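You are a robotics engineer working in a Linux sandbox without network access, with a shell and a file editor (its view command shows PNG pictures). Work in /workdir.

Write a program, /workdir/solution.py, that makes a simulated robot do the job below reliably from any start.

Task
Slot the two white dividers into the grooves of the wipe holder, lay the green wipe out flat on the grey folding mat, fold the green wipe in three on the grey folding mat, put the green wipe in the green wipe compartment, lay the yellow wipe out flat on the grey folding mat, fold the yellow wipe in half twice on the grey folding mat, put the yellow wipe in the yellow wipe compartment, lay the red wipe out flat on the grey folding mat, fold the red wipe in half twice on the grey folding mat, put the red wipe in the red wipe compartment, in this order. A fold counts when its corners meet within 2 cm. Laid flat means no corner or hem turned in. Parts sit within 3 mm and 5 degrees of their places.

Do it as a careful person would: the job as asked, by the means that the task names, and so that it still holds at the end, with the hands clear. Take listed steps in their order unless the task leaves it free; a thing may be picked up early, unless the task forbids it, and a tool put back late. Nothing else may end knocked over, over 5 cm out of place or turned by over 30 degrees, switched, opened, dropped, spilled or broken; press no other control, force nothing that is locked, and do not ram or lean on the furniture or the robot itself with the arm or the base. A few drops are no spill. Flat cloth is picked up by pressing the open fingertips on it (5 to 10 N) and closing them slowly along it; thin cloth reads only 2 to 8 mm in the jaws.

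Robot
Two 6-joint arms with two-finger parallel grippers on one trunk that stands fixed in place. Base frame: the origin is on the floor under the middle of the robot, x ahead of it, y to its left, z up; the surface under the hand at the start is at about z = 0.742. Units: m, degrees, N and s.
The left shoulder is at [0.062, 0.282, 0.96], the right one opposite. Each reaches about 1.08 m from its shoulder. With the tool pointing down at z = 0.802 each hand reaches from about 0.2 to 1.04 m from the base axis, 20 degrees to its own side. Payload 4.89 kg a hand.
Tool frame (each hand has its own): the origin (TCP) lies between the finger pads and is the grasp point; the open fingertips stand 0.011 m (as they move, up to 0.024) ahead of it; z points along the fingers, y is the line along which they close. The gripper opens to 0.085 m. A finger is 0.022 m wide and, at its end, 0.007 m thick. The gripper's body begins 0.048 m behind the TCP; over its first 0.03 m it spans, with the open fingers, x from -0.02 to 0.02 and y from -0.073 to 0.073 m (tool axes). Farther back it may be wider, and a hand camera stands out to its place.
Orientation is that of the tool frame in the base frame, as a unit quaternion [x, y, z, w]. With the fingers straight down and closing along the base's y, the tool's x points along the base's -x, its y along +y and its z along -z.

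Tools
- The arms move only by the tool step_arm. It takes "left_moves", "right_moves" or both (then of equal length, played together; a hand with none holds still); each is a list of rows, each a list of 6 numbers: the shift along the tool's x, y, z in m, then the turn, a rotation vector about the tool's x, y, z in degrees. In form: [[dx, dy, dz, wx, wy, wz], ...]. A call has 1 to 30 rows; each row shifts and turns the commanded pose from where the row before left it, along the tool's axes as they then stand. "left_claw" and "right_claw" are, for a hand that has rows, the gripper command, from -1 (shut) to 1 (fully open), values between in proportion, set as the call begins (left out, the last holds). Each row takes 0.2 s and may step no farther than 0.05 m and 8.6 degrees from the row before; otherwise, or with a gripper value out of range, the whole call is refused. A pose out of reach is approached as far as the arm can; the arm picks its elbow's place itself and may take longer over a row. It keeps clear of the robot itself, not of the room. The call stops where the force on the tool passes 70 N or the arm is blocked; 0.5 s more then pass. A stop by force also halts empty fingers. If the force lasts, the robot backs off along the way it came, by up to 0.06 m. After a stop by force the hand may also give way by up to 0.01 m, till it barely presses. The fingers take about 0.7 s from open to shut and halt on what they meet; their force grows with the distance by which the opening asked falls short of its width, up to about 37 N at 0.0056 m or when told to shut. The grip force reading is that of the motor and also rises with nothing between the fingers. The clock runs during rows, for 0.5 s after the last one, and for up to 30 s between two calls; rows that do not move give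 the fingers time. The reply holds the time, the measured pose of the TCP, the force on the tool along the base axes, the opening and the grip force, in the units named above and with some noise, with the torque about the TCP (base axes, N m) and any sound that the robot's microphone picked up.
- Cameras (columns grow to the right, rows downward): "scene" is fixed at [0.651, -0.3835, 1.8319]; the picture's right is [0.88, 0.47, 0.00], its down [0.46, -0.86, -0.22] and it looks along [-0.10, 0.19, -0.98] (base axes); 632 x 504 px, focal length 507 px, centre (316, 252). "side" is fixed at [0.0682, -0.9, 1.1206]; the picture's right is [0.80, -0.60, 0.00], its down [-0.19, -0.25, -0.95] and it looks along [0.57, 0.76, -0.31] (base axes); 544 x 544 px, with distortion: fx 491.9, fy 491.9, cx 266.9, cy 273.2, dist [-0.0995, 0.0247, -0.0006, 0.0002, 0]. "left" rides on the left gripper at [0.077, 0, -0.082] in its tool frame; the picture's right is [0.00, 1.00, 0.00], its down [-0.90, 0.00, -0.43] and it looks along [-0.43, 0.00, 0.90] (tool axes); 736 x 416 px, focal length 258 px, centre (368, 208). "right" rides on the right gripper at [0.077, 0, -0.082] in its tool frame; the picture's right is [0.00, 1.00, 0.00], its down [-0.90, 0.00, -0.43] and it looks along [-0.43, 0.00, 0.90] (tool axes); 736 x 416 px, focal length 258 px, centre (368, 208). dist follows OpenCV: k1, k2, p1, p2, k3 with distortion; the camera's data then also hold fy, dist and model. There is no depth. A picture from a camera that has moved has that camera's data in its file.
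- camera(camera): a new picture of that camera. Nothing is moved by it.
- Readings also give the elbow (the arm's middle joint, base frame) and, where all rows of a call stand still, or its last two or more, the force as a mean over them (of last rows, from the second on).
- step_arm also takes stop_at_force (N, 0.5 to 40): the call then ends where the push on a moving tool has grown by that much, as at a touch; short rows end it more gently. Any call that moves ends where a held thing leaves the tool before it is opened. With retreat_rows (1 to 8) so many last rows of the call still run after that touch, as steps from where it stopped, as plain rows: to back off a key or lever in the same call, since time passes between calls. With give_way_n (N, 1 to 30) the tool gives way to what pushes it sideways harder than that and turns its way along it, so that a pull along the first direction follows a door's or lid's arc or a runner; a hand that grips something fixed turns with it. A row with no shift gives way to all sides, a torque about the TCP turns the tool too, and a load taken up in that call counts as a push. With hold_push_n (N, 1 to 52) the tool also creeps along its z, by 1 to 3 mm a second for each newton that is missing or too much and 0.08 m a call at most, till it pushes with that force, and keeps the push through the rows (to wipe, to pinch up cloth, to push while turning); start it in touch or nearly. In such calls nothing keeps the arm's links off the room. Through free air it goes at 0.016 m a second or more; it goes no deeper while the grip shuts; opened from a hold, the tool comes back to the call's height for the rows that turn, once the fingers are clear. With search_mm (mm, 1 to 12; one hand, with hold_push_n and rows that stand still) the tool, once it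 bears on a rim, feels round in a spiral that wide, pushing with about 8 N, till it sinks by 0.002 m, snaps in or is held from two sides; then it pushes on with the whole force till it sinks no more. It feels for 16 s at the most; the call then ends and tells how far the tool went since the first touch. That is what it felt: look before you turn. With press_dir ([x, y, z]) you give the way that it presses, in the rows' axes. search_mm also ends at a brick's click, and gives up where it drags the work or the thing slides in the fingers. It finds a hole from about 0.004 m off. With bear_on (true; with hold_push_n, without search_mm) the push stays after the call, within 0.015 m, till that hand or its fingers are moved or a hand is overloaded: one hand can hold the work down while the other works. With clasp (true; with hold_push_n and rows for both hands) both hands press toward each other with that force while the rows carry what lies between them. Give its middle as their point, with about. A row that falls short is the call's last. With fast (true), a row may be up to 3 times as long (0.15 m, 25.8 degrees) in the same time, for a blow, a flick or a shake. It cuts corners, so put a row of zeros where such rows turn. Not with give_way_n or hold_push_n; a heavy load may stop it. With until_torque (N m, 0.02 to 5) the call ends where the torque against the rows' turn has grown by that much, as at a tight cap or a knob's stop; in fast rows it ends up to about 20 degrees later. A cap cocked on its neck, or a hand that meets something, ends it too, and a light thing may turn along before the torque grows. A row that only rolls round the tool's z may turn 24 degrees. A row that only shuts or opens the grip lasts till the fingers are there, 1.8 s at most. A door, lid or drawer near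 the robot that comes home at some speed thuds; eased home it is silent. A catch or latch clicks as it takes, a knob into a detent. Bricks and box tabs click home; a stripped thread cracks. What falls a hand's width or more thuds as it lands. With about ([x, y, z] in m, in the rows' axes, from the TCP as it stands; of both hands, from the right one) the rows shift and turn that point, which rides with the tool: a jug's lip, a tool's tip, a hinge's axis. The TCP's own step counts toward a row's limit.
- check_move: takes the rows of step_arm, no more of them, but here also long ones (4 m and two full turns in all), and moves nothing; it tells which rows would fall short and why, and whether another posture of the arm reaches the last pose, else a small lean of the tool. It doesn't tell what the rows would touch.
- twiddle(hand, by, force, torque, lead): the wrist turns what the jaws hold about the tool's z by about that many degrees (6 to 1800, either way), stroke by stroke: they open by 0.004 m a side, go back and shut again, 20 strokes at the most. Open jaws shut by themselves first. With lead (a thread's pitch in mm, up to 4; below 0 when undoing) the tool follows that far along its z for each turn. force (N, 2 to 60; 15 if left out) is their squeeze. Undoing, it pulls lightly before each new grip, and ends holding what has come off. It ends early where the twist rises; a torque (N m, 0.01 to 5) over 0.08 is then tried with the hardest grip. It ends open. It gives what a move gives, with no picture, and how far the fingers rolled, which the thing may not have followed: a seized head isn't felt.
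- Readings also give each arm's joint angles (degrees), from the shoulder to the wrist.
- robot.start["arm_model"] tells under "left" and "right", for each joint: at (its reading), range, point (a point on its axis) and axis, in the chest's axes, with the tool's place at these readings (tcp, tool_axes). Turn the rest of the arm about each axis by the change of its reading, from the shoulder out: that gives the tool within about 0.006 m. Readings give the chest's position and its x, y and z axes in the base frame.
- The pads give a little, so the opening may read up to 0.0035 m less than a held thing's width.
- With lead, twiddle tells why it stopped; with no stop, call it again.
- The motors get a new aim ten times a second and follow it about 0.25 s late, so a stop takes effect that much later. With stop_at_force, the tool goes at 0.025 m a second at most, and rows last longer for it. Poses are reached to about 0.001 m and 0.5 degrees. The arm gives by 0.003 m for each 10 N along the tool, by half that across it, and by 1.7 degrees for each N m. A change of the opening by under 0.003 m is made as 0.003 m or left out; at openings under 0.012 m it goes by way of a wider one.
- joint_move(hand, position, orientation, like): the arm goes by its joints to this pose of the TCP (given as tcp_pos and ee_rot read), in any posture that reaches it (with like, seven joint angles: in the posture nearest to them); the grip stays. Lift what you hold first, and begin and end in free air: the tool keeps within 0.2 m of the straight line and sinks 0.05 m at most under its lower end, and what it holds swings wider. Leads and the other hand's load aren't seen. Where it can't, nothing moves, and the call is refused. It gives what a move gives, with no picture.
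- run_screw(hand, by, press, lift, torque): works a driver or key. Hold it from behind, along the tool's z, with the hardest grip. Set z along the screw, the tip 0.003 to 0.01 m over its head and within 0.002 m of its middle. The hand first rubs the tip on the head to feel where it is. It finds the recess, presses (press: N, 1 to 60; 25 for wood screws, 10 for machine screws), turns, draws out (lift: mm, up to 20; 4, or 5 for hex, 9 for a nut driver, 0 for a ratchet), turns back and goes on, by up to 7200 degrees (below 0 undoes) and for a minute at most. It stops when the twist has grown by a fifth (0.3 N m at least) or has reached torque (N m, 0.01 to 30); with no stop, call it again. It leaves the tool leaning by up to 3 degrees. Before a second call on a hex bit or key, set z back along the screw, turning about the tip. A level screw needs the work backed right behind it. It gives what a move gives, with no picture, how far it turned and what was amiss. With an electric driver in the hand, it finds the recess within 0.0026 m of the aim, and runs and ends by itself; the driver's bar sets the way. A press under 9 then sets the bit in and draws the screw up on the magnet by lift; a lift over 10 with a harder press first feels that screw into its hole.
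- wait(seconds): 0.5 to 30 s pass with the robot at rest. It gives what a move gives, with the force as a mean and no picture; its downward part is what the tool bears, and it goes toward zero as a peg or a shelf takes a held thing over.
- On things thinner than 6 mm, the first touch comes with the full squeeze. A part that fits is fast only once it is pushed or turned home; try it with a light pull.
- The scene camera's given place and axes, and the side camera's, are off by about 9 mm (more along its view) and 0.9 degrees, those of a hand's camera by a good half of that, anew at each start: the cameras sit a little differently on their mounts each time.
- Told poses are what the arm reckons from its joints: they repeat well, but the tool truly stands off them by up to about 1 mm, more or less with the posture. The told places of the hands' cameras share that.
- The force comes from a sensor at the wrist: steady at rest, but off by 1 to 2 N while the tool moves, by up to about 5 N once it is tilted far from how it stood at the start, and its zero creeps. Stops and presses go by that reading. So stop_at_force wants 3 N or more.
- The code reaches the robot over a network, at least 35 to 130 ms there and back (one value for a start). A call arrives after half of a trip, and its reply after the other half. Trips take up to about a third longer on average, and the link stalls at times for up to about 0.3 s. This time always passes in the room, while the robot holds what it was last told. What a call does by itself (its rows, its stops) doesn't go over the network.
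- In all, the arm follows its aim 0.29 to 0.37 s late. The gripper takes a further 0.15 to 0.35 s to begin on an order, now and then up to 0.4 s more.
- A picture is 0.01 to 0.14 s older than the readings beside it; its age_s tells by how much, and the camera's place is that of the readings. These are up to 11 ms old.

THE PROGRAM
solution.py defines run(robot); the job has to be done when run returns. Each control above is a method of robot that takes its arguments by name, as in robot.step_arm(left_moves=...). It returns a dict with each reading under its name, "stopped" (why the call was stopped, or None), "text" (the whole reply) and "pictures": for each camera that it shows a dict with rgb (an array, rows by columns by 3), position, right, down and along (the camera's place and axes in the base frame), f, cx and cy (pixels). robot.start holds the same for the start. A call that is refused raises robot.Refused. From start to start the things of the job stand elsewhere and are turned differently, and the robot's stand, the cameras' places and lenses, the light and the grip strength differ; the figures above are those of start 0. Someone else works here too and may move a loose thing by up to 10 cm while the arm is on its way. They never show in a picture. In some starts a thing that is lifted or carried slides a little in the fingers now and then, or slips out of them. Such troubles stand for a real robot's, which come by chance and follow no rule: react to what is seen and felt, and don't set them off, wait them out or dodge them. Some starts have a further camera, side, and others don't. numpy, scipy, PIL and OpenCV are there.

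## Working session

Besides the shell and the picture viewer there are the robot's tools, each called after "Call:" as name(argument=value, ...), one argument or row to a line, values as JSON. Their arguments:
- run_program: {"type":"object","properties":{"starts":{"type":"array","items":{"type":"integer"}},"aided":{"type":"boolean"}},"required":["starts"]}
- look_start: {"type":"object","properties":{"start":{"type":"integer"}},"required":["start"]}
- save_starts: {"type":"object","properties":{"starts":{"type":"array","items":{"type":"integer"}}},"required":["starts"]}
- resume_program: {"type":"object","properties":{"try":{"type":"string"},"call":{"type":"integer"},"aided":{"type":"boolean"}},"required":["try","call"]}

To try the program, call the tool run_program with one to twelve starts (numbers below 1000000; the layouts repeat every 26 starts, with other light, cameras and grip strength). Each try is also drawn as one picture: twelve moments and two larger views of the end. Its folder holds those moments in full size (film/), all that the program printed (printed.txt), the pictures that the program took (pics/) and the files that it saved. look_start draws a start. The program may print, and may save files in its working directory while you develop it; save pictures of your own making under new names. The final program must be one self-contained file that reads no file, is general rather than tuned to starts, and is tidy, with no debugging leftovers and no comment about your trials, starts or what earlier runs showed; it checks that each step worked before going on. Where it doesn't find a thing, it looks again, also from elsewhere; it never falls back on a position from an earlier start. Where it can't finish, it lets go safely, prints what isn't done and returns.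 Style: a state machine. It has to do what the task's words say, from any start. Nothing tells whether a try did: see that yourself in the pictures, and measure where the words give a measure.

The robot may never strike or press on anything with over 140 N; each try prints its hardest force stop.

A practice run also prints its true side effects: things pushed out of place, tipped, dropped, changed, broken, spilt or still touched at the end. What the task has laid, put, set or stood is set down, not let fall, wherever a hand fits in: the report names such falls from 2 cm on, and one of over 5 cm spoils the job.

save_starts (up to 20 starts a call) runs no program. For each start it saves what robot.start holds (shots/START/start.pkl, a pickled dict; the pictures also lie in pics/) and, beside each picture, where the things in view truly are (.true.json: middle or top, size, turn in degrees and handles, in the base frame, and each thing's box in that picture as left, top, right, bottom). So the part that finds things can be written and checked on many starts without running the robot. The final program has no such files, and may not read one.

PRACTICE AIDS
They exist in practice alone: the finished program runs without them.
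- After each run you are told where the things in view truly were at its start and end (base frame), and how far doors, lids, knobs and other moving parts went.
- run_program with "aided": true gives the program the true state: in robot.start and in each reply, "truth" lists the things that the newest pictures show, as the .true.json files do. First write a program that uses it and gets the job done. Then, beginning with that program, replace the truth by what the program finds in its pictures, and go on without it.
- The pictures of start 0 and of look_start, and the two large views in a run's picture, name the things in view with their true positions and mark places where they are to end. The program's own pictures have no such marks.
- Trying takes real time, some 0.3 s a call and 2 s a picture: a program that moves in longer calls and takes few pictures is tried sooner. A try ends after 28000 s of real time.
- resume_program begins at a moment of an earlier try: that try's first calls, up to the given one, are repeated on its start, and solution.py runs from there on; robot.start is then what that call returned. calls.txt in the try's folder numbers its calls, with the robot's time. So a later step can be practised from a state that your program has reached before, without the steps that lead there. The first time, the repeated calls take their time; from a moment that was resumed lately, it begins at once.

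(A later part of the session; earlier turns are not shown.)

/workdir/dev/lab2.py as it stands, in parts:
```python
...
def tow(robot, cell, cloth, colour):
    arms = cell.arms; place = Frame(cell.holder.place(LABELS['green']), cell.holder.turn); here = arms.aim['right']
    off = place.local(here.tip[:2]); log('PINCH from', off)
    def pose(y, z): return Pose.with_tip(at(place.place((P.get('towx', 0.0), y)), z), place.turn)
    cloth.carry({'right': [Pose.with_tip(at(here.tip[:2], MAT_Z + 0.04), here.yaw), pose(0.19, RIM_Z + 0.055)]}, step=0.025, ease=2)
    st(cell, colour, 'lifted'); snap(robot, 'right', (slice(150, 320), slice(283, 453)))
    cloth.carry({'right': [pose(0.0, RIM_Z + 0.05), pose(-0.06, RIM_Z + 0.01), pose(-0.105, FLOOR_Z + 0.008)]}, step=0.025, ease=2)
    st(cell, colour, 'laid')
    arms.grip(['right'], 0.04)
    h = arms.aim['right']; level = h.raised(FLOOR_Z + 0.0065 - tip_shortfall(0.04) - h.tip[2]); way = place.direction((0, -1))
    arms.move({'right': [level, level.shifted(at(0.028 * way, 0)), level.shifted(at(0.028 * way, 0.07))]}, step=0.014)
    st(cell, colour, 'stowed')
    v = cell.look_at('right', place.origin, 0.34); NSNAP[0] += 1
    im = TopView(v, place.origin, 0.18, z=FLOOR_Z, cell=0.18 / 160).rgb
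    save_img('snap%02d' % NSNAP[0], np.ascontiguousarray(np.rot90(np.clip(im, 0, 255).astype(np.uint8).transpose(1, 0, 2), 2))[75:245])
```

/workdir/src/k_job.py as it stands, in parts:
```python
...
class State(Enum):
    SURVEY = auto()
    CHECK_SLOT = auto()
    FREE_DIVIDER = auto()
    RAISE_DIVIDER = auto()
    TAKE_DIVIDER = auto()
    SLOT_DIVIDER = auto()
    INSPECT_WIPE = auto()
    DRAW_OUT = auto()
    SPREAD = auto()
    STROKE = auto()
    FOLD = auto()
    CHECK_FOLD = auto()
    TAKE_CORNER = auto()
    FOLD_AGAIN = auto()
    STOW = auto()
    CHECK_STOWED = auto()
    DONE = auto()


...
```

Call:
run_program(
  starts=[600,601,602,603,604,605,606,607,608,609,610,611],
  aided=true,
)

```text
start 600: the program ran to its end; ended at 170 s after 110 calls; force stops 1, the hardest at 70 N; side effects: none; picture: runs/139_start600/film.png
truly, at the start (base frame, m): white divider middle [0.751, -0.465, 0.78], turned -90.0 degrees; white divider middle [0.795, -0.465, 0.78], turned -90.0 degrees; green wipe middle [0.819, -0.05, 0.757], its own corners [[0.842, -0.022, 0.741], [0.789, 0.05, 0.756], [0.741, -0.131, 0.741], [0.886, -0.163, 0.742]], 36% lying open; grey folding mat top [0.538, -0.105, 0.741], turned -90.0 degrees; green wipe compartment top [0.644, -0.473, 0.744], turned -90.0 degrees; yellow wipe middle [0.497, 0.294, 0.757], its own corners [[0.483, 0.26, 0.741], [0.556, 0.209, 0.759], [0.536, 0.397, 0.741], [0.422, 0.389, 0.744]], 30% lying open; yellow wipe compartment top [0.482, -0.387, 0.744], turned -90.0 degrees; red wipe middle [0.749, 0.25, 0.756], its own corners [[0.721, 0.272, 0.741], [0.647, 0.233, 0.752], [0.825, 0.172, 0.741], [0.873, 0.306, 0.744]], 35% lying open; red wipe compartment top [0.482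, -0.559, 0.744], turned -90.0 degrees
truly, at the end (base frame, m): white divider middle [0.574, -0.388, 0.772], turned -90.0 degrees; white divider middle [0.565, -0.248, 0.776], turned -84.0 degrees; green wipe middle [0.819, -0.05, 0.757], its own corners [[0.842, -0.022, 0.741], [0.789, 0.05, 0.756], [0.741, -0.131, 0.741], [0.886, -0.163, 0.742]], 36% lying open; grey folding mat top [0.538, -0.105, 0.741], turned -90.0 degrees; green wipe compartment top [0.644, -0.473, 0.744], turned -90.0 degrees; yellow wipe middle [0.497, 0.294, 0.757], its own corners [[0.483, 0.26, 0.741], [0.556, 0.209, 0.759], [0.536, 0.397, 0.741], [0.422, 0.389, 0.744]], 30% lying open; yellow wipe compartment top [0.482, -0.387, 0.744], turned -90.0 degrees; red wipe middle [0.749, 0.25, 0.756], its own corners [[0.721, 0.272, 0.741], [0.647, 0.233, 0.752], [0.825, 0.172, 0.741], [0.873, 0.306, 0.744]], 35% lying open; red wipe compartment top [0.482, -0.559, 0.744], turned -90.0 degrees
slot divider: forced drop
raise divider: the fallen divider could not be drawn clear
free divider: the divider slipped from the fingers
raise divider: the fallen divider could not be drawn clear
free divider: the divider slipped from the fingers
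Not done: divider 2, the green wipe, the yellow wipe, the red wipe

start 601: the program ran to its end; ended at 154 s after 99 calls; force stops 0; side effects: none; picture: runs/139_start601/film.png
truly, at the start (base frame, m): white divider middle [0.851, -0.365, 0.78], turned -90.0 degrees; white divider middle [0.895, -0.365, 0.78], turned -90.0 degrees; green wipe middle [0.965, 0.05, 0.755], its own corners [[0.987, 0.089, 0.741], [0.927, 0.144, 0.749], [0.958, -0.04, 0.741], [1.034, -0.049, 0.743]], 30% lying open; grey folding mat top [0.638, -0.005, 0.741], turned -90.0 degrees; green wipe compartment top [0.744, -0.373, 0.744], turned -90.0 degrees; yellow wipe middle [0.571, 0.346, 0.757], its own corners [[0.56, 0.314, 0.741], [0.637, 0.269, 0.752], [0.577, 0.431, 0.741], [0.498, 0.413, 0.741]], 34% lying open; yellow wipe compartment top [0.582, -0.287, 0.744], turned -90.0 degrees; red wipe middle [0.848, 0.359, 0.757], its own corners [[0.817, 0.393, 0.741], [0.754, 0.327, 0.765], [0.924, 0.272, 0.741], [0.937, 0.363, 0.741]], 29% lying open; red wipe compartment top [0.582, -0.459, 0.744], turned -90.0 degrees
truly, at the end (base frame, m): white divider middle [0.673, -0.287, 0.772], turned -90.0 degrees; white divider middle [0.673, -0.458, 0.772], turned -90.0 degrees; green wipe middle [0.965, 0.05, 0.755], its own corners [[0.987, 0.089, 0.741], [0.927, 0.144, 0.749], [0.958, -0.04, 0.741], [1.034, -0.049, 0.743]], 30% lying open; grey folding mat top [0.638, -0.005, 0.741], turned -90.0 degrees; green wipe compartment top [0.744, -0.373, 0.744], turned -90.0 degrees; yellow wipe middle [0.571, 0.346, 0.757], its own corners [[0.56, 0.314, 0.741], [0.637, 0.269, 0.752], [0.577, 0.431, 0.741], [0.498, 0.413, 0.741]], 34% lying open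; yellow wipe compartment top [0.582, -0.287, 0.744], turned -90.0 degrees; red wipe middle [0.848, 0.359, 0.757], its own corners [[0.817, 0.393, 0.741], [0.754, 0.327, 0.765], [0.924, 0.272, 0.741], [0.937, 0.363, 0.741]], 29% lying open; red wipe compartment top [0.582, -0.459, 0.744], turned -90.0 degrees
slot divider: forced drop
Done.

start 602: the program ran to its end; ended at 169 s after 101 calls; force stops 0; side effects: none; picture: runs/139_start602/film.png
truly, at the start (base frame, m): white divider middle [0.851, -0.365, 0.78], turned -90.0 degrees; white divider middle [0.895, -0.365, 0.78], turned -90.0 degrees; green wipe middle [0.926, 0.122, 0.756], its own corners [[0.944, 0.152, 0.741], [0.904, 0.22, 0.745], [0.907, 0.028, 0.741], [1.003, 0.082, 0.743]], 28% lying open; grey folding mat top [0.638, -0.005, 0.741], turned -90.0 degrees; green wipe compartment top [0.744, -0.373, 0.744], turned -90.0 degrees; yellow wipe middle [0.618, 0.359, 0.757], its own corners [[0.591, 0.321, 0.741], [0.641, 0.243, 0.759], [0.625, 0.437, 0.741], [0.573, 0.446, 0.741]], 35% lying open; yellow wipe compartment top [0.582, -0.287, 0.744], turned -90.0 degrees; red wipe middle [0.82, 0.34, 0.755], its own corners [[0.782, 0.363, 0.741], [0.72, 0.293, 0.756], [0.91, 0.3, 0.741], [0.919, 0.416, 0.742]], 33% lying open; red wipe compartment top [0.582, -0.459, 0.744], turned -90.0 degrees
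truly, at the end (base frame, m): white divider middle [0.673, -0.287, 0.772], turned -90.0 degrees; white divider middle [0.673, -0.458, 0.772], turned -90.0 degrees; green wipe middle [0.926, 0.122, 0.756], its own corners [[0.944, 0.152, 0.741], [0.904, 0.22, 0.745], [0.907, 0.028, 0.741], [1.003, 0.082, 0.743]], 28% lying open; grey folding mat top [0.638, -0.005, 0.741], turned -90.0 degrees; green wipe compartment top [0.744, -0.373, 0.744], turned -90.0 degrees; yellow wipe middle [0.618, 0.359, 0.757], its own corners [[0.591, 0.321, 0.741], [0.641, 0.243, 0.759], [0.625, 0.437, 0.741], [0.573, 0.446, 0.741]], 35% lying open; yellow wipe compartment top [0.582, -0.287, 0.744], turned -90.0 degrees; red wipe middle [0.82, 0.34, 0.755], its own corners [[0.782, 0.363, 0.741], [0.72, 0.293, 0.756], [0.91, 0.3, 0.741], [0.919, 0.416, 0.742]], 33% lying open; red wipe compartment top [0.582, -0.459, 0.744], turned -90.0 degrees
slot divider: forced drop
Done.

start 603: the program ran to its end; ended at 162 s after 99 calls; force stops 0; side effects: none; picture: runs/139_start603/film.png
truly, at the start (base frame, m): white divider middle [0.801, -0.365, 0.78], turned -90.0 degrees; white divider middle [0.845, -0.365, 0.78], turned -90.0 degrees; green wipe middle [0.883, 0.09, 0.757], its own corners [[0.896, 0.126, 0.741], [0.83, 0.182, 0.761], [0.881, -0.026, 0.75], [0.893, 0.008, 0.741]], 28% lying open; grey folding mat top [0.588, -0.005, 0.741], turned -90.0 degrees; green wipe compartment top [0.694, -0.373, 0.744], turned -90.0 degrees; yellow wipe middle [0.545, 0.321, 0.755], its own corners [[0.543, 0.292, 0.741], [0.601, 0.228, 0.755], [0.515, 0.383, 0.743], [0.524, 0.403, 0.741]], 26% lying open; yellow wipe compartment top [0.532, -0.287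, 0.744], turned -90.0 degrees; red wipe middle [0.814, 0.385, 0.754], its own corners [[0.773, 0.41, 0.741], [0.715, 0.346, 0.751], [0.909, 0.335, 0.741], [0.929, 0.454, 0.743]], 33% lying open; red wipe compartment top [0.532, -0.459, 0.744], turned -90.0 degrees
truly, at the end (base frame, m): white divider middle [0.623, -0.287, 0.772], turned -90.0 degrees; white divider middle [0.623, -0.458, 0.772], turned -90.0 degrees; green wipe middle [0.883, 0.09, 0.757], its own corners [[0.896, 0.126, 0.741], [0.83, 0.182, 0.761], [0.881, -0.026, 0.75], [0.893, 0.008, 0.741]], 28% lying open; grey folding mat top [0.588, -0.005, 0.741], turned -90.0 degrees; green wipe compartment top [0.694, -0.373, 0.744], turned -90.0 degrees; yellow wipe middle [0.545, 0.321, 0.755], its own corners [[0.543, 0.292, 0.741], [0.601, 0.228, 0.755], [0.515, 0.383, 0.743], [0.524, 0.403, 0.741]], 26% lying open; yellow wipe compartment top [0.532, -0.287, 0.744], turned -90.0 degrees; red wipe middle [0.814, 0.385, 0.754], its own corners [[0.773, 0.41, 0.741], [0.715, 0.346, 0.751], [0.909, 0.335, 0.741], [0.929, 0.454, 0.743]], 33% lying open; red wipe compartment top [0.532, -0.459, 0.744], turned -90.0 degrees
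slot divider: forced drop
Done.

start 604: the program ran to its end; ended at 187 s after 130 calls; force stops 0; side effects: none; picture: runs/139_start604/film.png
truly, at the start (base frame, m): white divider middle [0.751, -0.465, 0.78], turned -90.0 degrees; white divider middle [0.795, -0.465, 0.78], turned -90.0 degrees; green wipe middle [0.838, 0.014, 0.756], its own corners [[0.86, 0.069, 0.741], [0.805, 0.122, 0.761], [0.812, -0.073, 0.741], [0.88, -0.089, 0.741]], 32% lying open; grey folding mat top [0.538, -0.105, 0.741], turned -90.0 degrees; green wipe compartment top [0.644, -0.473, 0.744], turned -90.0 degrees; yellow wipe middle [0.466, 0.312, 0.755], its own corners [[0.467, 0.275, 0.741], [0.517, 0.207, 0.755], [0.465, 0.385, 0.741], [0.363, 0.395, 0.741]], 39% lying open; yellow wipe compartment top [0.482, -0.387, 0.744], turned -90.0 degrees; red wipe middle [0.72, 0.24, 0.755], its own corners [[0.682, 0.263, 0.741], [0.62, 0.193, 0.756], [0.81, 0.2, 0.741], [0.819, 0.316, 0.742]], 33% lying open; red wipe compartment top [0.482, -0.559, 0.744], turned -90.0 degrees
truly, at the end (base frame, m): white divider middle [0.774, -0.466, 0.78], turned -90.0 degrees; white divider middle [0.778, -0.467, 0.78], turned -91.0 degrees; green wipe middle [0.838, 0.014, 0.756], its own corners [[0.86, 0.069, 0.741], [0.805, 0.122, 0.761], [0.812, -0.073, 0.741], [0.88, -0.089, 0.741]], 32% lying open; grey folding mat top [0.538, -0.105, 0.741], turned -90.0 degrees; green wipe compartment top [0.644, -0.473, 0.744], turned -90.0 degrees; yellow wipe middle [0.466, 0.312, 0.755], its own corners [[0.467, 0.275, 0.741], [0.517, 0.207, 0.755], [0.465, 0.385, 0.741], [0.363, 0.395, 0.741]], 39% lying open; yellow wipe compartment top [0.482, -0.387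, 0.744], turned -90.0 degrees; red wipe middle [0.72, 0.24, 0.755], its own corners [[0.682, 0.263, 0.741], [0.62, 0.193, 0.756], [0.81, 0.2, 0.741], [0.819, 0.316, 0.742]], 33% lying open; red wipe compartment top [0.482, -0.559, 0.744], turned -90.0 degrees
take divider: the divider slipped from the fingers
raise divider: the fingers did not catch the fallen divider
free divider: no divider was found
free divider: no divider was found
Not done: divider 1, divider 2, the green wipe, the yellow wipe, the red wipe

start 605: the program ran to its end; ended at 184 s after 124 calls; force stops 0; side effects: none; picture: runs/139_start605/film.png
truly, at the start (base frame, m): white divider middle [0.851, -0.415, 0.78], turned -90.0 degrees; white divider middle [0.895, -0.415, 0.78], turned -90.0 degrees; green wipe middle [0.907, 0.024, 0.755], its own corners [[0.93, 0.065, 0.741], [0.858, 0.118, 0.767], [0.851, -0.067, 0.741], [0.956, -0.08, 0.743]], 30% lying open; grey folding mat top [0.638, -0.055, 0.741], turned -90.0 degrees; green wipe compartment top [0.744, -0.423, 0.744], turned -90.0 degrees; yellow wipe middle [0.571, 0.302, 0.757], its own corners [[0.551, 0.259, 0.741], [0.622, 0.213, 0.751], [0.58, 0.39, 0.742], [0.523, 0.387, 0.741]], 32% lying open; yellow wipe compartment top [0.582, -0.337, 0.744], turned -90.0 degrees; red wipe middle [0.816, 0.343, 0.756], its own corners [[0.774, 0.365, 0.741], [0.719, 0.298, 0.755], [0.907, 0.298, 0.741], [0.914, 0.45, 0.743]], 37% lying open; red wipe compartment top [0.582, -0.509, 0.744], turned -90.0 degrees
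truly, at the end (base frame, m): white divider middle [0.673, -0.337, 0.772], turned -90.0 degrees; white divider middle [0.674, -0.51, 0.772], turned -90.0 degrees; green wipe middle [0.907, 0.024, 0.755], its own corners [[0.93, 0.065, 0.741], [0.858, 0.118, 0.767], [0.851, -0.067, 0.741], [0.956, -0.08, 0.743]], 30% lying open; grey folding mat top [0.638, -0.055, 0.741], turned -90.0 degrees; green wipe compartment top [0.744, -0.423, 0.744], turned -90.0 degrees; yellow wipe middle [0.571, 0.302, 0.757], its own corners [[0.551, 0.259, 0.741], [0.622, 0.213, 0.751], [0.58, 0.39, 0.742], [0.523, 0.387, 0.741]], 32% lying open; yellow wipe compartment top [0.582, -0.337, 0.744], turned -90.0 degrees; red wipe middle [0.816, 0.343, 0.756], its own corners [[0.774, 0.365, 0.741], [0.719, 0.298, 0.755], [0.907, 0.298, 0.741], [0.914, 0.45, 0.743]], 37% lying open; red wipe compartment top [0.582, -0.509, 0.744], turned -90.0 degrees
slot divider: forced drop
free divider: the fingers met something above the divider
Done.

start 606: the program ran to its end; ended at 179 s after 108 calls; force stops 0; side effects: none; picture: runs/139_start606/film.png
truly, at the start (base frame, m): white divider middle [0.701, -0.315, 0.78], turned -90.0 degrees; white divider middle [0.745, -0.315, 0.78], turned -90.0 degrees; green wipe middle [0.755, 0.122, 0.756], its own corners [[0.782, 0.16, 0.741], [0.712, 0.221, 0.763], [0.699, 0.025, 0.741], [0.831, 0.019, 0.745]], 33% lying open; grey folding mat top [0.488, 0.045, 0.741], turned -90.0 degrees; green wipe compartment top [0.594, -0.323, 0.744], turned -90.0 degrees; yellow wipe middle [0.431, 0.362, 0.756], its own corners [[0.416, 0.325, 0.741], [0.477, 0.258, 0.759], [0.478, 0.458, 0.741], [0.368, 0.451, 0.741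]], 34% lying open; yellow wipe compartment top [0.432, -0.237, 0.744], turned -90.0 degrees; red wipe middle [0.689, 0.459, 0.755], its own corners [[0.654, 0.463, 0.741], [0.623, 0.381, 0.756], [0.783, 0.444, 0.741], [0.747, 0.572, 0.742]], 36% lying open; red wipe compartment top [0.432, -0.409, 0.744], turned -90.0 degrees
truly, at the end (base frame, m): 
slot divider: forced drop
raise divider: the fingers did not catch the fallen divider
Done.

start 607: the program ran to its end; ended at 189 s after 108 calls; force stops 0; side effects: none; picture: runs/139_start607/film.png
truly, at the start (base frame, m): white divider middle [0.851, -0.315, 0.78], turned -90.0 degrees; white divider middle [0.895, -0.315, 0.78], turned -90.0 degrees; green wipe middle [0.945, 0.1, 0.756], its own corners [[0.969, 0.132, 0.741], [0.907, 0.194, 0.763], [0.848, 0.034, 0.741], [0.963, -0.001, 0.745]], 31% lying open; grey folding mat top [0.638, 0.045, 0.741], turned -90.0 degrees; green wipe compartment top [0.744, -0.323, 0.744], turned -90.0 degrees; yellow wipe middle [0.548, 0.394, 0.756], its own corners [[0.52, 0.358, 0.741], [0.583, 0.293, 0.75], [0.608, 0.482, 0.741], [0.471, 0.508, 0.744]], 36% lying open; yellow wipe compartment top [0.582, -0.237, 0.744], turned -90.0 degrees; red wipe middle [0.806, 0.422, 0.756], its own corners [[0.778, 0.449, 0.741], [0.7, 0.413, 0.753], [0.884, 0.385, 0.742], [0.916, 0.487, 0.746]], 35% lying open; red wipe compartment top [0.582, -0.409, 0.744], turned -90.0 degrees
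truly, at the end (base frame, m): white divider middle [0.673, -0.409, 0.772], turned -90.0 degrees; white divider middle [0.673, -0.237, 0.772], turned -90.0 degrees; green wipe middle [0.945, 0.1, 0.756], its own corners [[0.969, 0.132, 0.741], [0.907, 0.194, 0.763], [0.848, 0.034, 0.741], [0.963, -0.001, 0.745]], 31% lying open; grey folding mat top [0.638, 0.045, 0.741], turned -90.0 degrees; green wipe compartment top [0.744, -0.323, 0.744], turned -90.0 degrees; yellow wipe middle [0.548, 0.394, 0.756], its own corners [[0.52, 0.358, 0.741], [0.583, 0.293, 0.75], [0.608, 0.482, 0.741], [0.471, 0.508, 0.744]], 36% lying open; yellow wipe compartment top [0.582, -0.237, 0.744], turned -90.0 degrees; red wipe middle [0.806, 0.422, 0.756], its own corners [[0.778, 0.449, 0.741], [0.7, 0.413, 0.753], [0.884, 0.385, 0.742], [0.916, 0.487, 0.746]], 35% lying open; red wipe compartment top [0.582, -0.409, 0.744], turned -90.0 degrees
slot divider: forced drop
raise divider: the divider slipped from the fingers
Done.

start 608: the program ran to its end; ended at 157 s after 96 calls; force stops 0; side effects: none; picture: runs/139_start608/film.png
truly, at the start (base frame, m): white divider middle [0.701, -0.315, 0.78], turned -90.0 degrees; white divider middle [0.745, -0.315, 0.78], turned -90.0 degrees; green wipe middle [0.745, 0.155, 0.755], its own corners [[0.745, 0.205, 0.741], [0.684, 0.24, 0.758], [0.688, 0.06, 0.741], [0.82, 0.063, 0.743]], 31% lying open; grey folding mat top [0.488, 0.045, 0.741], turned -90.0 degrees; green wipe compartment top [0.594, -0.323, 0.744], turned -90.0 degrees; yellow wipe middle [0.446, 0.356, 0.756], its own corners [[0.436, 0.321, 0.741], [0.494, 0.266, 0.748], [0.474, 0.457, 0.741], [0.403, 0.438, 0.741]], 33%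 lying open; yellow wipe compartment top [0.432, -0.237, 0.744], turned -90.0 degrees; red wipe middle [0.67, 0.39, 0.755], its own corners [[0.632, 0.413, 0.741], [0.57, 0.343, 0.756], [0.76, 0.35, 0.741], [0.769, 0.466, 0.742]], 33% lying open; red wipe compartment top [0.432, -0.409, 0.744], turned -90.0 degrees
truly, at the end (base frame, m): white divider middle [0.523, -0.237, 0.772], turned -90.0 degrees; white divider middle [0.523, -0.409, 0.772], turned -90.0 degrees; green wipe middle [0.745, 0.155, 0.755], its own corners [[0.745, 0.205, 0.741], [0.684, 0.24, 0.758], [0.688, 0.06, 0.741], [0.82, 0.063, 0.743]], 31% lying open; grey folding mat top [0.488, 0.045, 0.741], turned -90.0 degrees; green wipe compartment top [0.594, -0.323, 0.744], turned -90.0 degrees; yellow wipe middle [0.446, 0.356, 0.756], its own corners [[0.436, 0.321, 0.741], [0.494, 0.266, 0.748], [0.474, 0.457, 0.741], [0.403, 0.438, 0.741]], 33% lying open; yellow wipe compartment top [0.432, -0.237, 0.744], turned -90.0 degrees; red wipe middle [0.67, 0.39, 0.755], its own corners [[0.632, 0.413, 0.741], [0.57, 0.343, 0.756], [0.76, 0.35, 0.741], [0.769, 0.466, 0.742]], 33% lying open; red wipe compartment top [0.432, -0.409, 0.744], turned -90.0 degrees
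slot divider: forced drop
Done.

start 609: the program ran to its end; ended at 171 s after 103 calls; force stops 0; side effects: none; picture: runs/139_start609/film.png
truly, at the start (base frame, m): white divider middle [0.851, -0.365, 0.78], turned -90.0 degrees; white divider middle [0.895, -0.365, 0.78], turned -90.0 degrees; green wipe middle [0.932, 0.068, 0.755], its own corners [[0.946, 0.103, 0.741], [0.894, 0.162, 0.76], [0.898, -0.029, 0.741], [0.989, -0.034, 0.743]], 31% lying open; grey folding mat top [0.638, -0.005, 0.741], turned -90.0 degrees; green wipe compartment top [0.744, -0.373, 0.744], turned -90.0 degrees; yellow wipe middle [0.579, 0.386, 0.755], its own corners [[0.579, 0.351, 0.741], [0.646, 0.303, 0.752], [0.558, 0.46, 0.741], [0.542, 0.462, 0.741]], 30% lying open; yellow wipe compartment top [0.582, -0.287, 0.744], turned -90.0 degrees; red wipe middle [0.831, 0.383, 0.755], its own corners [[0.794, 0.396, 0.741], [0.75, 0.308, 0.763], [0.939, 0.324, 0.741], [0.92, 0.485, 0.743]], 35% lying open; red wipe compartment top [0.582, -0.459, 0.744], turned -90.0 degrees
truly, at the end (base frame, m): white divider middle [0.673, -0.287, 0.772], turned -90.0 degrees; white divider middle [0.673, -0.459, 0.772], turned -90.0 degrees; green wipe middle [0.932, 0.068, 0.755], its own corners [[0.946, 0.103, 0.741], [0.894, 0.162, 0.76], [0.898, -0.029, 0.741], [0.989, -0.034, 0.743]], 31% lying open; grey folding mat top [0.638, -0.005, 0.741], turned -90.0 degrees; green wipe compartment top [0.744, -0.373, 0.744], turned -90.0 degrees; yellow wipe middle [0.579, 0.386, 0.755], its own corners [[0.579, 0.351, 0.741], [0.646, 0.303, 0.752], [0.558, 0.46, 0.741], [0.542, 0.462, 0.741]], 30% lying open; yellow wipe compartment top [0.582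, -0.287, 0.744], turned -90.0 degrees; red wipe middle [0.831, 0.383, 0.755], its own corners [[0.794, 0.396, 0.741], [0.75, 0.308, 0.763], [0.939, 0.324, 0.741], [0.92, 0.485, 0.743]], 35% lying open; red wipe compartment top [0.582, -0.459, 0.744], turned -90.0 degrees
slot divider: forced drop
Done.

start 610: the program ran to its end; ended at 191 s after 124 calls; force stops 0; side effects: none; picture: runs/139_start610/film.png
truly, at the start (base frame, m): white divider middle [0.801, -0.465, 0.78], turned -90.0 degrees; white divider middle [0.845, -0.465, 0.78], turned -90.0 degrees; green wipe middle [0.867, -0.039, 0.754], its own corners [[0.888, 0.009, 0.743], [0.821, 0.056, 0.749], [0.807, -0.134, 0.741], [0.923, -0.116, 0.741]], 39% lying open; grey folding mat top [0.588, -0.105, 0.741], turned -90.0 degrees; green wipe compartment top [0.694, -0.473, 0.744], turned -90.0 degrees; yellow wipe middle [0.526, 0.202, 0.757], its own corners [[0.504, 0.172, 0.742], [0.561, 0.104, 0.761], [0.592, 0.271, 0.741], [0.49, 0.305, 0.741]], 36% lying open; yellow wipe compartment top [0.532, -0.387, 0.744], turned -90.0 degrees; red wipe middle [0.819, 0.263, 0.756], its own corners [[0.78, 0.291, 0.741], [0.719, 0.223, 0.761], [0.906, 0.253, 0.741], [0.862, 0.34, 0.743]], 27% lying open; red wipe compartment top [0.532, -0.559, 0.744], turned -90.0 degrees
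truly, at the end (base frame, m): white divider middle [0.623, -0.387, 0.772], turned -90.0 degrees; white divider middle [0.623, -0.557, 0.772], turned -90.0 degrees; green wipe middle [0.867, -0.039, 0.754], its own corners [[0.888, 0.009, 0.743], [0.821, 0.056, 0.749], [0.807, -0.134, 0.741], [0.923, -0.116, 0.741]], 39% lying open; grey folding mat top [0.588, -0.105, 0.741], turned -90.0 degrees; green wipe compartment top [0.694, -0.473, 0.744], turned -90.0 degrees; yellow wipe middle [0.526, 0.202, 0.757], its own corners [[0.504, 0.172, 0.742], [0.561, 0.104, 0.761], [0.592, 0.271, 0.741], [0.49, 0.305, 0.741]], 36% lying open; yellow wipe compartment top [0.532, -0.387, 0.744], turned -90.0 degrees; red wipe middle [0.819, 0.263, 0.756], its own corners [[0.78, 0.291, 0.741], [0.719, 0.223, 0.761], [0.906, 0.253, 0.741], [0.862, 0.34, 0.743]], 27% lying open; red wipe compartment top [0.532, -0.559, 0.744], turned -90.0 degrees
slot divider: forced drop
raise divider: the fallen divider could not be drawn clear
slot divider: the divider slipped from the fingers
Done.

start 611: the program ran to its end; ended at 164 s after 102 calls; force stops 0; side effects: none; picture: runs/139_start611/film.png
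truly, at the start (base frame, m): white divider middle [0.851, -0.365, 0.78], turned -90.0 degrees; white divider middle [0.895, -0.365, 0.78], turned -90.0 degrees; green wipe middle [0.964, 0.058, 0.756], its own corners [[0.984, 0.099, 0.741], [0.918, 0.156, 0.759], [0.938, -0.033, 0.741], [1.025, -0.015, 0.742]], 30% lying open; grey folding mat top [0.638, -0.005, 0.741], turned -90.0 degrees; green wipe compartment top [0.744, -0.373, 0.744], turned -90.0 degrees; yellow wipe middle [0.556, 0.337, 0.755], its own corners [[0.548, 0.316, 0.741], [0.569, 0.24, 0.752], [0.619, 0.416, 0.743], [0.536, 0.446, 0.743]], 30% lying open; yellow wipe compartment top [0.582, -0.287, 0.744], turned -90.0 degrees; red wipe middle [0.824, 0.385, 0.755], its own corners [[0.785, 0.402, 0.741], [0.725, 0.345, 0.749], [0.911, 0.362, 0.741], [0.923, 0.486, 0.741]], 37% lying open; red wipe compartment top [0.582, -0.459, 0.744], turned -90.0 degrees
truly, at the end (base frame, m): white divider middle [0.673, -0.286, 0.772], turned -90.0 degrees; white divider middle [0.673, -0.459, 0.772], turned -90.0 degrees; green wipe middle [0.964, 0.058, 0.756], its own corners [[0.984, 0.099, 0.741], [0.918, 0.156, 0.759], [0.938, -0.033, 0.741], [1.025, -0.015, 0.742]], 30% lying open; grey folding mat top [0.638, -0.005, 0.741], turned -90.0 degrees; green wipe compartment top [0.744, -0.373, 0.744], turned -90.0 degrees; yellow wipe middle [0.556, 0.337, 0.755], its own corners [[0.548, 0.316, 0.741], [0.569, 0.24, 0.752], [0.619, 0.416, 0.743], [0.536, 0.446, 0.743]], 30% lying open; yellow wipe compartment top [0.582, -0.287, 0.744], turned -90.0 degrees; red wipe middle [0.824, 0.385, 0.755], its own corners [[0.785, 0.402, 0.741], [0.725, 0.345, 0.749], [0.911, 0.362, 0.741], [0.923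, 0.486, 0.741]], 37% lying open; red wipe compartment top [0.582, -0.459, 0.744], turned -90.0 degrees
slot divider: forced drop
Done.
```

```bash
cd /workdir; for s in 600 601 602 603 604 605 606 607 608 609 610 611; do echo -n "$s: "; grep "DROPPED\|STATE\|FAILED\|END" runs/139_start$s/log.txt | awk '/DROPPED/{f=1} f' | sed "s/^\[ *[0-9]*\] *//; s/STATE //; s/\['green'\]//; s/_DIVIDER//; s/FAILED forced drop//" | tr '\n' ';' | cut -c1-520; echo; done
```

```text
600: DROPPED [([-0.0, 0.087], 0.772, -90.0, 0), ([0.209, 0.002], 0.769, -90.0, 58)];;CHECK_SLOT  70;RAISE  72;FAILED the fallen divider could not be drawn clear;TAKE  84;FREE  92;FAILED the divider slipped from the fingers;CHECK_SLOT  112;RAISE  115;FAILED the fallen divider could not be drawn clear;TAKE  129;FREE  138;FAILED the divider slipped from the fingers;CHECK_SLOT  162;RAISE  166;END ['divider 2', 'the green wipe', 'the yellow wipe', 'the red wipe'] 170;

601: DROPPED [([0.001, 0.086], 0.772, -90.0, 0), ([0.192, 0.018], 0.769, -90.0, 58)];;CHECK_SLOT  65;RAISE  68;TAKE  73;FREE  81;RAISE  105;TAKE  109;SLOT  125;CHECK_SLOT  137;END [] 154;

602: DROPPED [([0.001, 0.085], 0.772, -90.0, 0), ([0.103, -0.055], 0.746, -91.0, 90)];;CHECK_SLOT  68;RAISE  70;TAKE  125;SLOT  140;CHECK_SLOT  152;END [] 168;

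603: DROPPED [([0.001, 0.087], 0.772, -90.0, 0), ([0.278, -0.013], 0.742, -95.0, 90)];;CHECK_SLOT  68;RAISE  71;TAKE  116;SLOT  134;CHECK_SLOT  146;END [] 162;

604: 
605: DROPPED [([-0.001, 0.086], 0.772, -90.0, 0), ([0.149, 0.002], 0.773, -90.0, 47)];;CHECK_SLOT  69;RAISE  71;TAKE  75;FREE  86;FAILED the fingers met something above the divider;CHECK_SLOT  99;RAISE  101;TAKE  105;FREE  115;RAISE  136;TAKE  140;SLOT  155;CHECK_SLOT  167;END [] 184;

606: DROPPED [([0.0, 0.088], 0.772, -90.0, 0), ([0.183, -0.062], 0.764, -89.0, 90)];;CHECK_SLOT  70;RAISE  72;FAILED the fingers did not catch the fallen divider;TAKE  94;FREE  105;RAISE  130;TAKE  134;SLOT  149;CHECK_SLOT  162;END [] 179;

607: DROPPED [([0.174, -0.008], 0.772, -93.0, 90), ([0.223, 0.009], 0.78, -90.0, 0)];;CHECK_SLOT  36;RAISE  38;FAILED the divider slipped from the fingers;TAKE  69;SLOT  82;CHECK_SLOT  93;TAKE  106;FREE  115;RAISE  137;TAKE  142;SLOT  159;CHECK_SLOT  172;END [] 189;

608: DROPPED [([-0.001, 0.086], 0.772, -90.0, 0), ([0.062, -0.049], 0.746, -90.0, 90)];;CHECK_SLOT  68;RAISE  70;TAKE  113;SLOT  128;CHECK_SLOT  140;END [] 157;

609: DROPPED [([0.001, 0.086], 0.772, -90.0, 0), ([0.036, -0.074], 0.746, -100.0, 90)];;CHECK_SLOT  69;RAISE  71;TAKE  125;SLOT  142;CHECK_SLOT  154;END [] 171;

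610: DROPPED [([-0.0, 0.087], 0.772, -90.0, 0), ([0.208, 0.001], 0.769, -90.0, 58)];;CHECK_SLOT  71;RAISE  74;FAILED the fallen divider could not be drawn clear;TAKE  86;FREE  95;RAISE  120;TAKE  124;SLOT  138;FAILED the divider slipped from the fingers;CHECK_SLOT  144;RAISE  145;TAKE  149;SLOT  164;CHECK_SLOT  176;END [] 191;

611: DROPPED [([-0.0, 0.087], 0.772, -90.0, 0), ([0.103, -0.078], 0.746, -90.0, 90)];;CHECK_SLOT  67;RAISE  69;TAKE  122;SLOT  136;CHECK_SLOT  149;END [] 164;
```

```bash
cd /workdir; echo == 604; sed -n '/STATE TAKE_DIV/,$p' runs/139_start604/log.txt | grep -v "look\|fast\|faces.*\[\] \[\]" | sed 's/np.float64//g; s/^\[ *[0-9]*\] *//' | cut -c1-200 | head -32; echo == 600;  sed -n '/STATE FREE_DIV/,$p' runs/139_start600/log.txt | grep -v "look\|faces.*\[\] \[\]\|faces .0.005" | grep -v "o0.08.*fast" | sed 's/np.float64//g; s/^\[ *[0-9]*\] *//' | cut -c1-215 | head -42
```

```text
== 604
STATE TAKE_DIVIDER ['green'] 12
faces [0.005] [([0.223, 0.009], (90.0)), ([0.178, 0.009], (90.0))] [0.96 0.95]
trace_divider Frame(origin=array([ 0.7503, -0.4628]), turn=(89.91236570291626)) [ True  True] 0.808 0.1643008275406815
t=21.7 (2.5s, real 1.5) r [0.7506, -0.4643, 0.8054] e1 F[-0.3, 0.2, 0.8] o0.0256 {'stop_at_force': 8}  
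t=23.3 (1.6s, real 1.4) r [0.7507, -0.4643, 0.8054] e1 F[0.0, 0.0, 0.8] o0.004   
t=25.1 (1.8s, real 1.7) r [0.7497, -0.4643, 0.866] e1 F[-0.2, -0.1, -0.2] o0.0  stopped in row 5 (right hand): the held thing left the tool; the commanded pose is now the measured one 
DIV 0.0 [([0.772, -0.464, 0.785], -90.0, 54), ([0.796, -0.465, 0.78], -90.0, 4)]
FAILED the divider slipped from the fingers
t=26.4 (1.3s, real 1.0) l [0.4799, 0.3156, 1.0502] e0 F[-0.8, -0.3, 0.2] o0.04   
t=30.2 (1.8s, real 1.8) r [0.7499, -0.4643, 0.8659] e1 F[-0.4, 0.0, -0.2] o0.02   
STATE CHECK_SLOT ['green'] 30
seated None [([0.199, 0.008], 0.785, -90.0, 54), ([0.223, 0.007], 0.78, -90.0, 4)]
STATE RAISE_DIVIDER ['green'] 32
faces [0.056] [([0.211, 0.009], (90.0))] [0.83]
t=38.3 (1.8s, real 1.6) r [0.7848, -0.4626, 0.815] e70 F[0.1, -0.4, 1.1] o0.0805 {'stop_at_force': 4} stopped in row 1 (right hand): the force on the tool changed by as much as was asked; the commande
fallen 0.802 [([0.202, 0.007], (90.0))] [0.76] [([0.199, 0.008], 0.785, -90.0, 54), ([0.223, 0.007], 0.78, -90.0, 4)]
t=45.8 (2.1s, real 1.4) r [0.7755, -0.5292, 0.8172] e1 F[0.2, 0.0, 0.5] o0.0704 {'stop_at_force': 8}  
t=51.6 (5.8s, real 5.4) r [0.7809, -0.5292, 0.8213] e8 F[17.3, -0.1, 3.3] o0.0193   
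FAILED the fingers did not catch the fallen divider
t=55.4 (2.0s, real 2.3) r [0.7693, -0.5297, 0.8623] e7 F[0.0, 0.1, -0.8] o0.0076   
t=58.1 (2.7s, real 3.1) r [0.7752, -0.5297, 0.8186] e6 F[-1.8, -0.1, 9.9] o0.0076 {'stop_at_force': 12}  
t=59.9 (1.8s, real 2.1) r [0.7752, -0.5298, 0.8187] e3 F[-0.3, 0.0, 0.6] o0.0275   
STATE TAKE_DIVIDER ['green'] 60
faces [0.005] [([0.204, 0.007], (90.0))] [0.75]
faces [0.005] [([0.204, 0.007], (90.0))] [0.82]
faces [0.005] [([0.007, 0.161], (0.0))] [0.75]
STATE FREE_DIVIDER ['green'] 76
FAILED no divider was found
t=109.2 (1.0s, real 0.6) r [0.6732, -0.3231, 1.0689] e1 F[-0.2, 0.2, 0.1] o0.0851   
STATE CHECK_SLOT ['green'] 109
seated None [([0.201, 0.006], 0.78, -90.0, 0), ([0.205, 0.005], 0.78, -91.0, 0)]
STATE RAISE_DIVIDER ['green'] 111
== 600
STATE FREE_DIVIDER ['green'] 92
faces (0.018, 0.026, 0.034, 0.044, 0.056) [([0.211, 0.001], (90.0)), ([-0.027, 0.098], (90.0))] [0.76 0.65]
t=98.4 (4.0s, real 2.5) l [0.4794, 0.3156, 1.0501] e1 F[0.1, 0.1, -0.1] o0.0748 r [0.7847, -0.4067, 0.851] e1 F[0.3, 0.2, -0.3] o0.0751 {'fast': True}  
t=102.4 (4.0s, real 2.3) r [0.7854, -0.4075, 0.769] e1 F[0.2, 0.1, 0.5] o0.0751 {'stop_at_force': 8}  
t=104.3 (1.9s, real 1.9) r [0.7861, -0.4078, 0.777] e8 F[-0.1, -0.2, 2.0] o0.0041  stopped in row 1 (right hand): the force on the tool passed its limit at 70 N (the readings are from after the ['stops so far: 1, th
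t=108.8 (4.5s, real 4.4) r [0.5344, -0.0885, 0.9002] e146 F[0.3, 0.2, -0.1] o0.0  stopped in row 20 (right hand): the held thing left the tool; the commanded pose is now the measured one ['heard: thud', 'stops so fa
DIV 0.0 [([0.574, -0.387, 0.772], -90.0, 0), ([0.565, -0.248, 0.777], -84.0, 90)]
FAILED the divider slipped from the fingers
t=111.9 (1.4s, real 0.8) r [0.5343, -0.0884, 0.9002] e0 F[0.3, -0.1, 0.2] o0.0201   ['stops so far: 1, the hardest at 70 N']
STATE CHECK_SLOT ['green'] 112
seated None [([0.001, 0.087], 0.772, -90.0, 0), ([-0.008, 0.226], 0.777, -84.0, 90)]
STATE RAISE_DIVIDER ['green'] 115
faces [0.056] [([-0.009, 0.25], (96.0))] [0.61]
t=121.8 (3.0s, real 2.1) r [0.5639, -0.2231, 0.8296] e0 F[0.4, 0.6, 0.2] o0.0799 {'fast': True}  ['stops so far: 1, the hardest at 70 N']
t=124.0 (2.2s, real 2.3) r [0.5638, -0.2231, 0.8012] e56 F[0.2, 0.8, 0.7] o0.0799 {'stop_at_force': 4} stopped in row 1 (right hand): the force on the tool changed by as much as was asked; the commanded pose now l [
fallen 0.7882 [] [] [([0.001, 0.086], 0.772, -90.0, 0), ([-0.008, 0.226], 0.776, -84.0, 90)]
FAILED the fallen divider could not be drawn clear
t=129.2 (1.0s, real 0.9) r [0.5833, -0.2205, 0.9593] e1 F[-0.3, 0.5, 0.0] o0.0853   ['stops so far: 1, the hardest at 70 N']
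STATE TAKE_DIVIDER ['green'] 129
STATE FREE_DIVIDER ['green'] 138
faces (0.018, 0.026, 0.034, 0.044, 0.056) [([-0.027, 0.096], (90.0))] [0.66]
faces (0.018, 0.026, 0.034, 0.044, 0.056) [([-0.006, 0.217], (98.0))] [0.67]
t=150.2 (4.6s, real 2.7) l [0.48, 0.3148, 1.0502] e0 F[-0.2, -0.5, -0.2] o0.0401 r [0.557, -0.1924, 0.8505] e1 F[0.9, -0.2, 0.8] o0.0405 {'fast': True}  ['stops so far: 1, the hardest at 70 N']
t=153.2 (3.0s, real 2.2) r [0.5575, -0.1924, 0.7929] e1 F[0.0, 0.3, 0.6] o0.0405 {'stop_at_force': 8}  ['stops so far: 1, the hardest at 70 N']
t=154.8 (1.6s, real 1.2) r [0.5574, -0.1924, 0.7929] e1 F[0.1, 0.4, 0.6] o0.0   ['stops so far: 1, the hardest at 70 N']
t=158.7 (3.9s, real 3.1) r [0.4574, 0.0097, 0.8252] e0 F[0.2, 0.2, 0.7] o0.0   ['stops so far: 1, the hardest at 70 N']
DIV 0.0 [([0.574, -0.388, 0.772], -90.0, 0), ([0.565, -0.248, 0.776], -84.0, 90)]
FAILED the divider slipped from the fingers
t=162.4 (1.5s, real 0.9) r [0.4573, 0.0096, 0.8253] e1 F[0.6, 0.0, 0.7] o0.0201   ['stops so far: 1, the hardest at 70 N']
STATE CHECK_SLOT ['green'] 162
t=163.4 (1.0s, real 0.7) r [0.457, 0.0093, 0.8602] e1 F[0.2, 0.4, 0.1] o0.0201 {'fast': True}  ['stops so far: 1, the hardest at 70 N']
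seated None [([0.001, 0.086], 0.772, -90.0, 0), ([-0.008, 0.226], 0.776, -84.0, 90)]
STATE RAISE_DIVIDER ['green'] 166
t=168.0 (1.0s, real 0.5) r [0.5732, -0.5521, 0.9351] e0 F[0.1, 0.2, 0.4] o0.0853   ['stops so far: 1, the hardest at 70 N']
END ['divider 2', 'the green wipe', 'the yellow wipe', 'the red wipe'] 170
```

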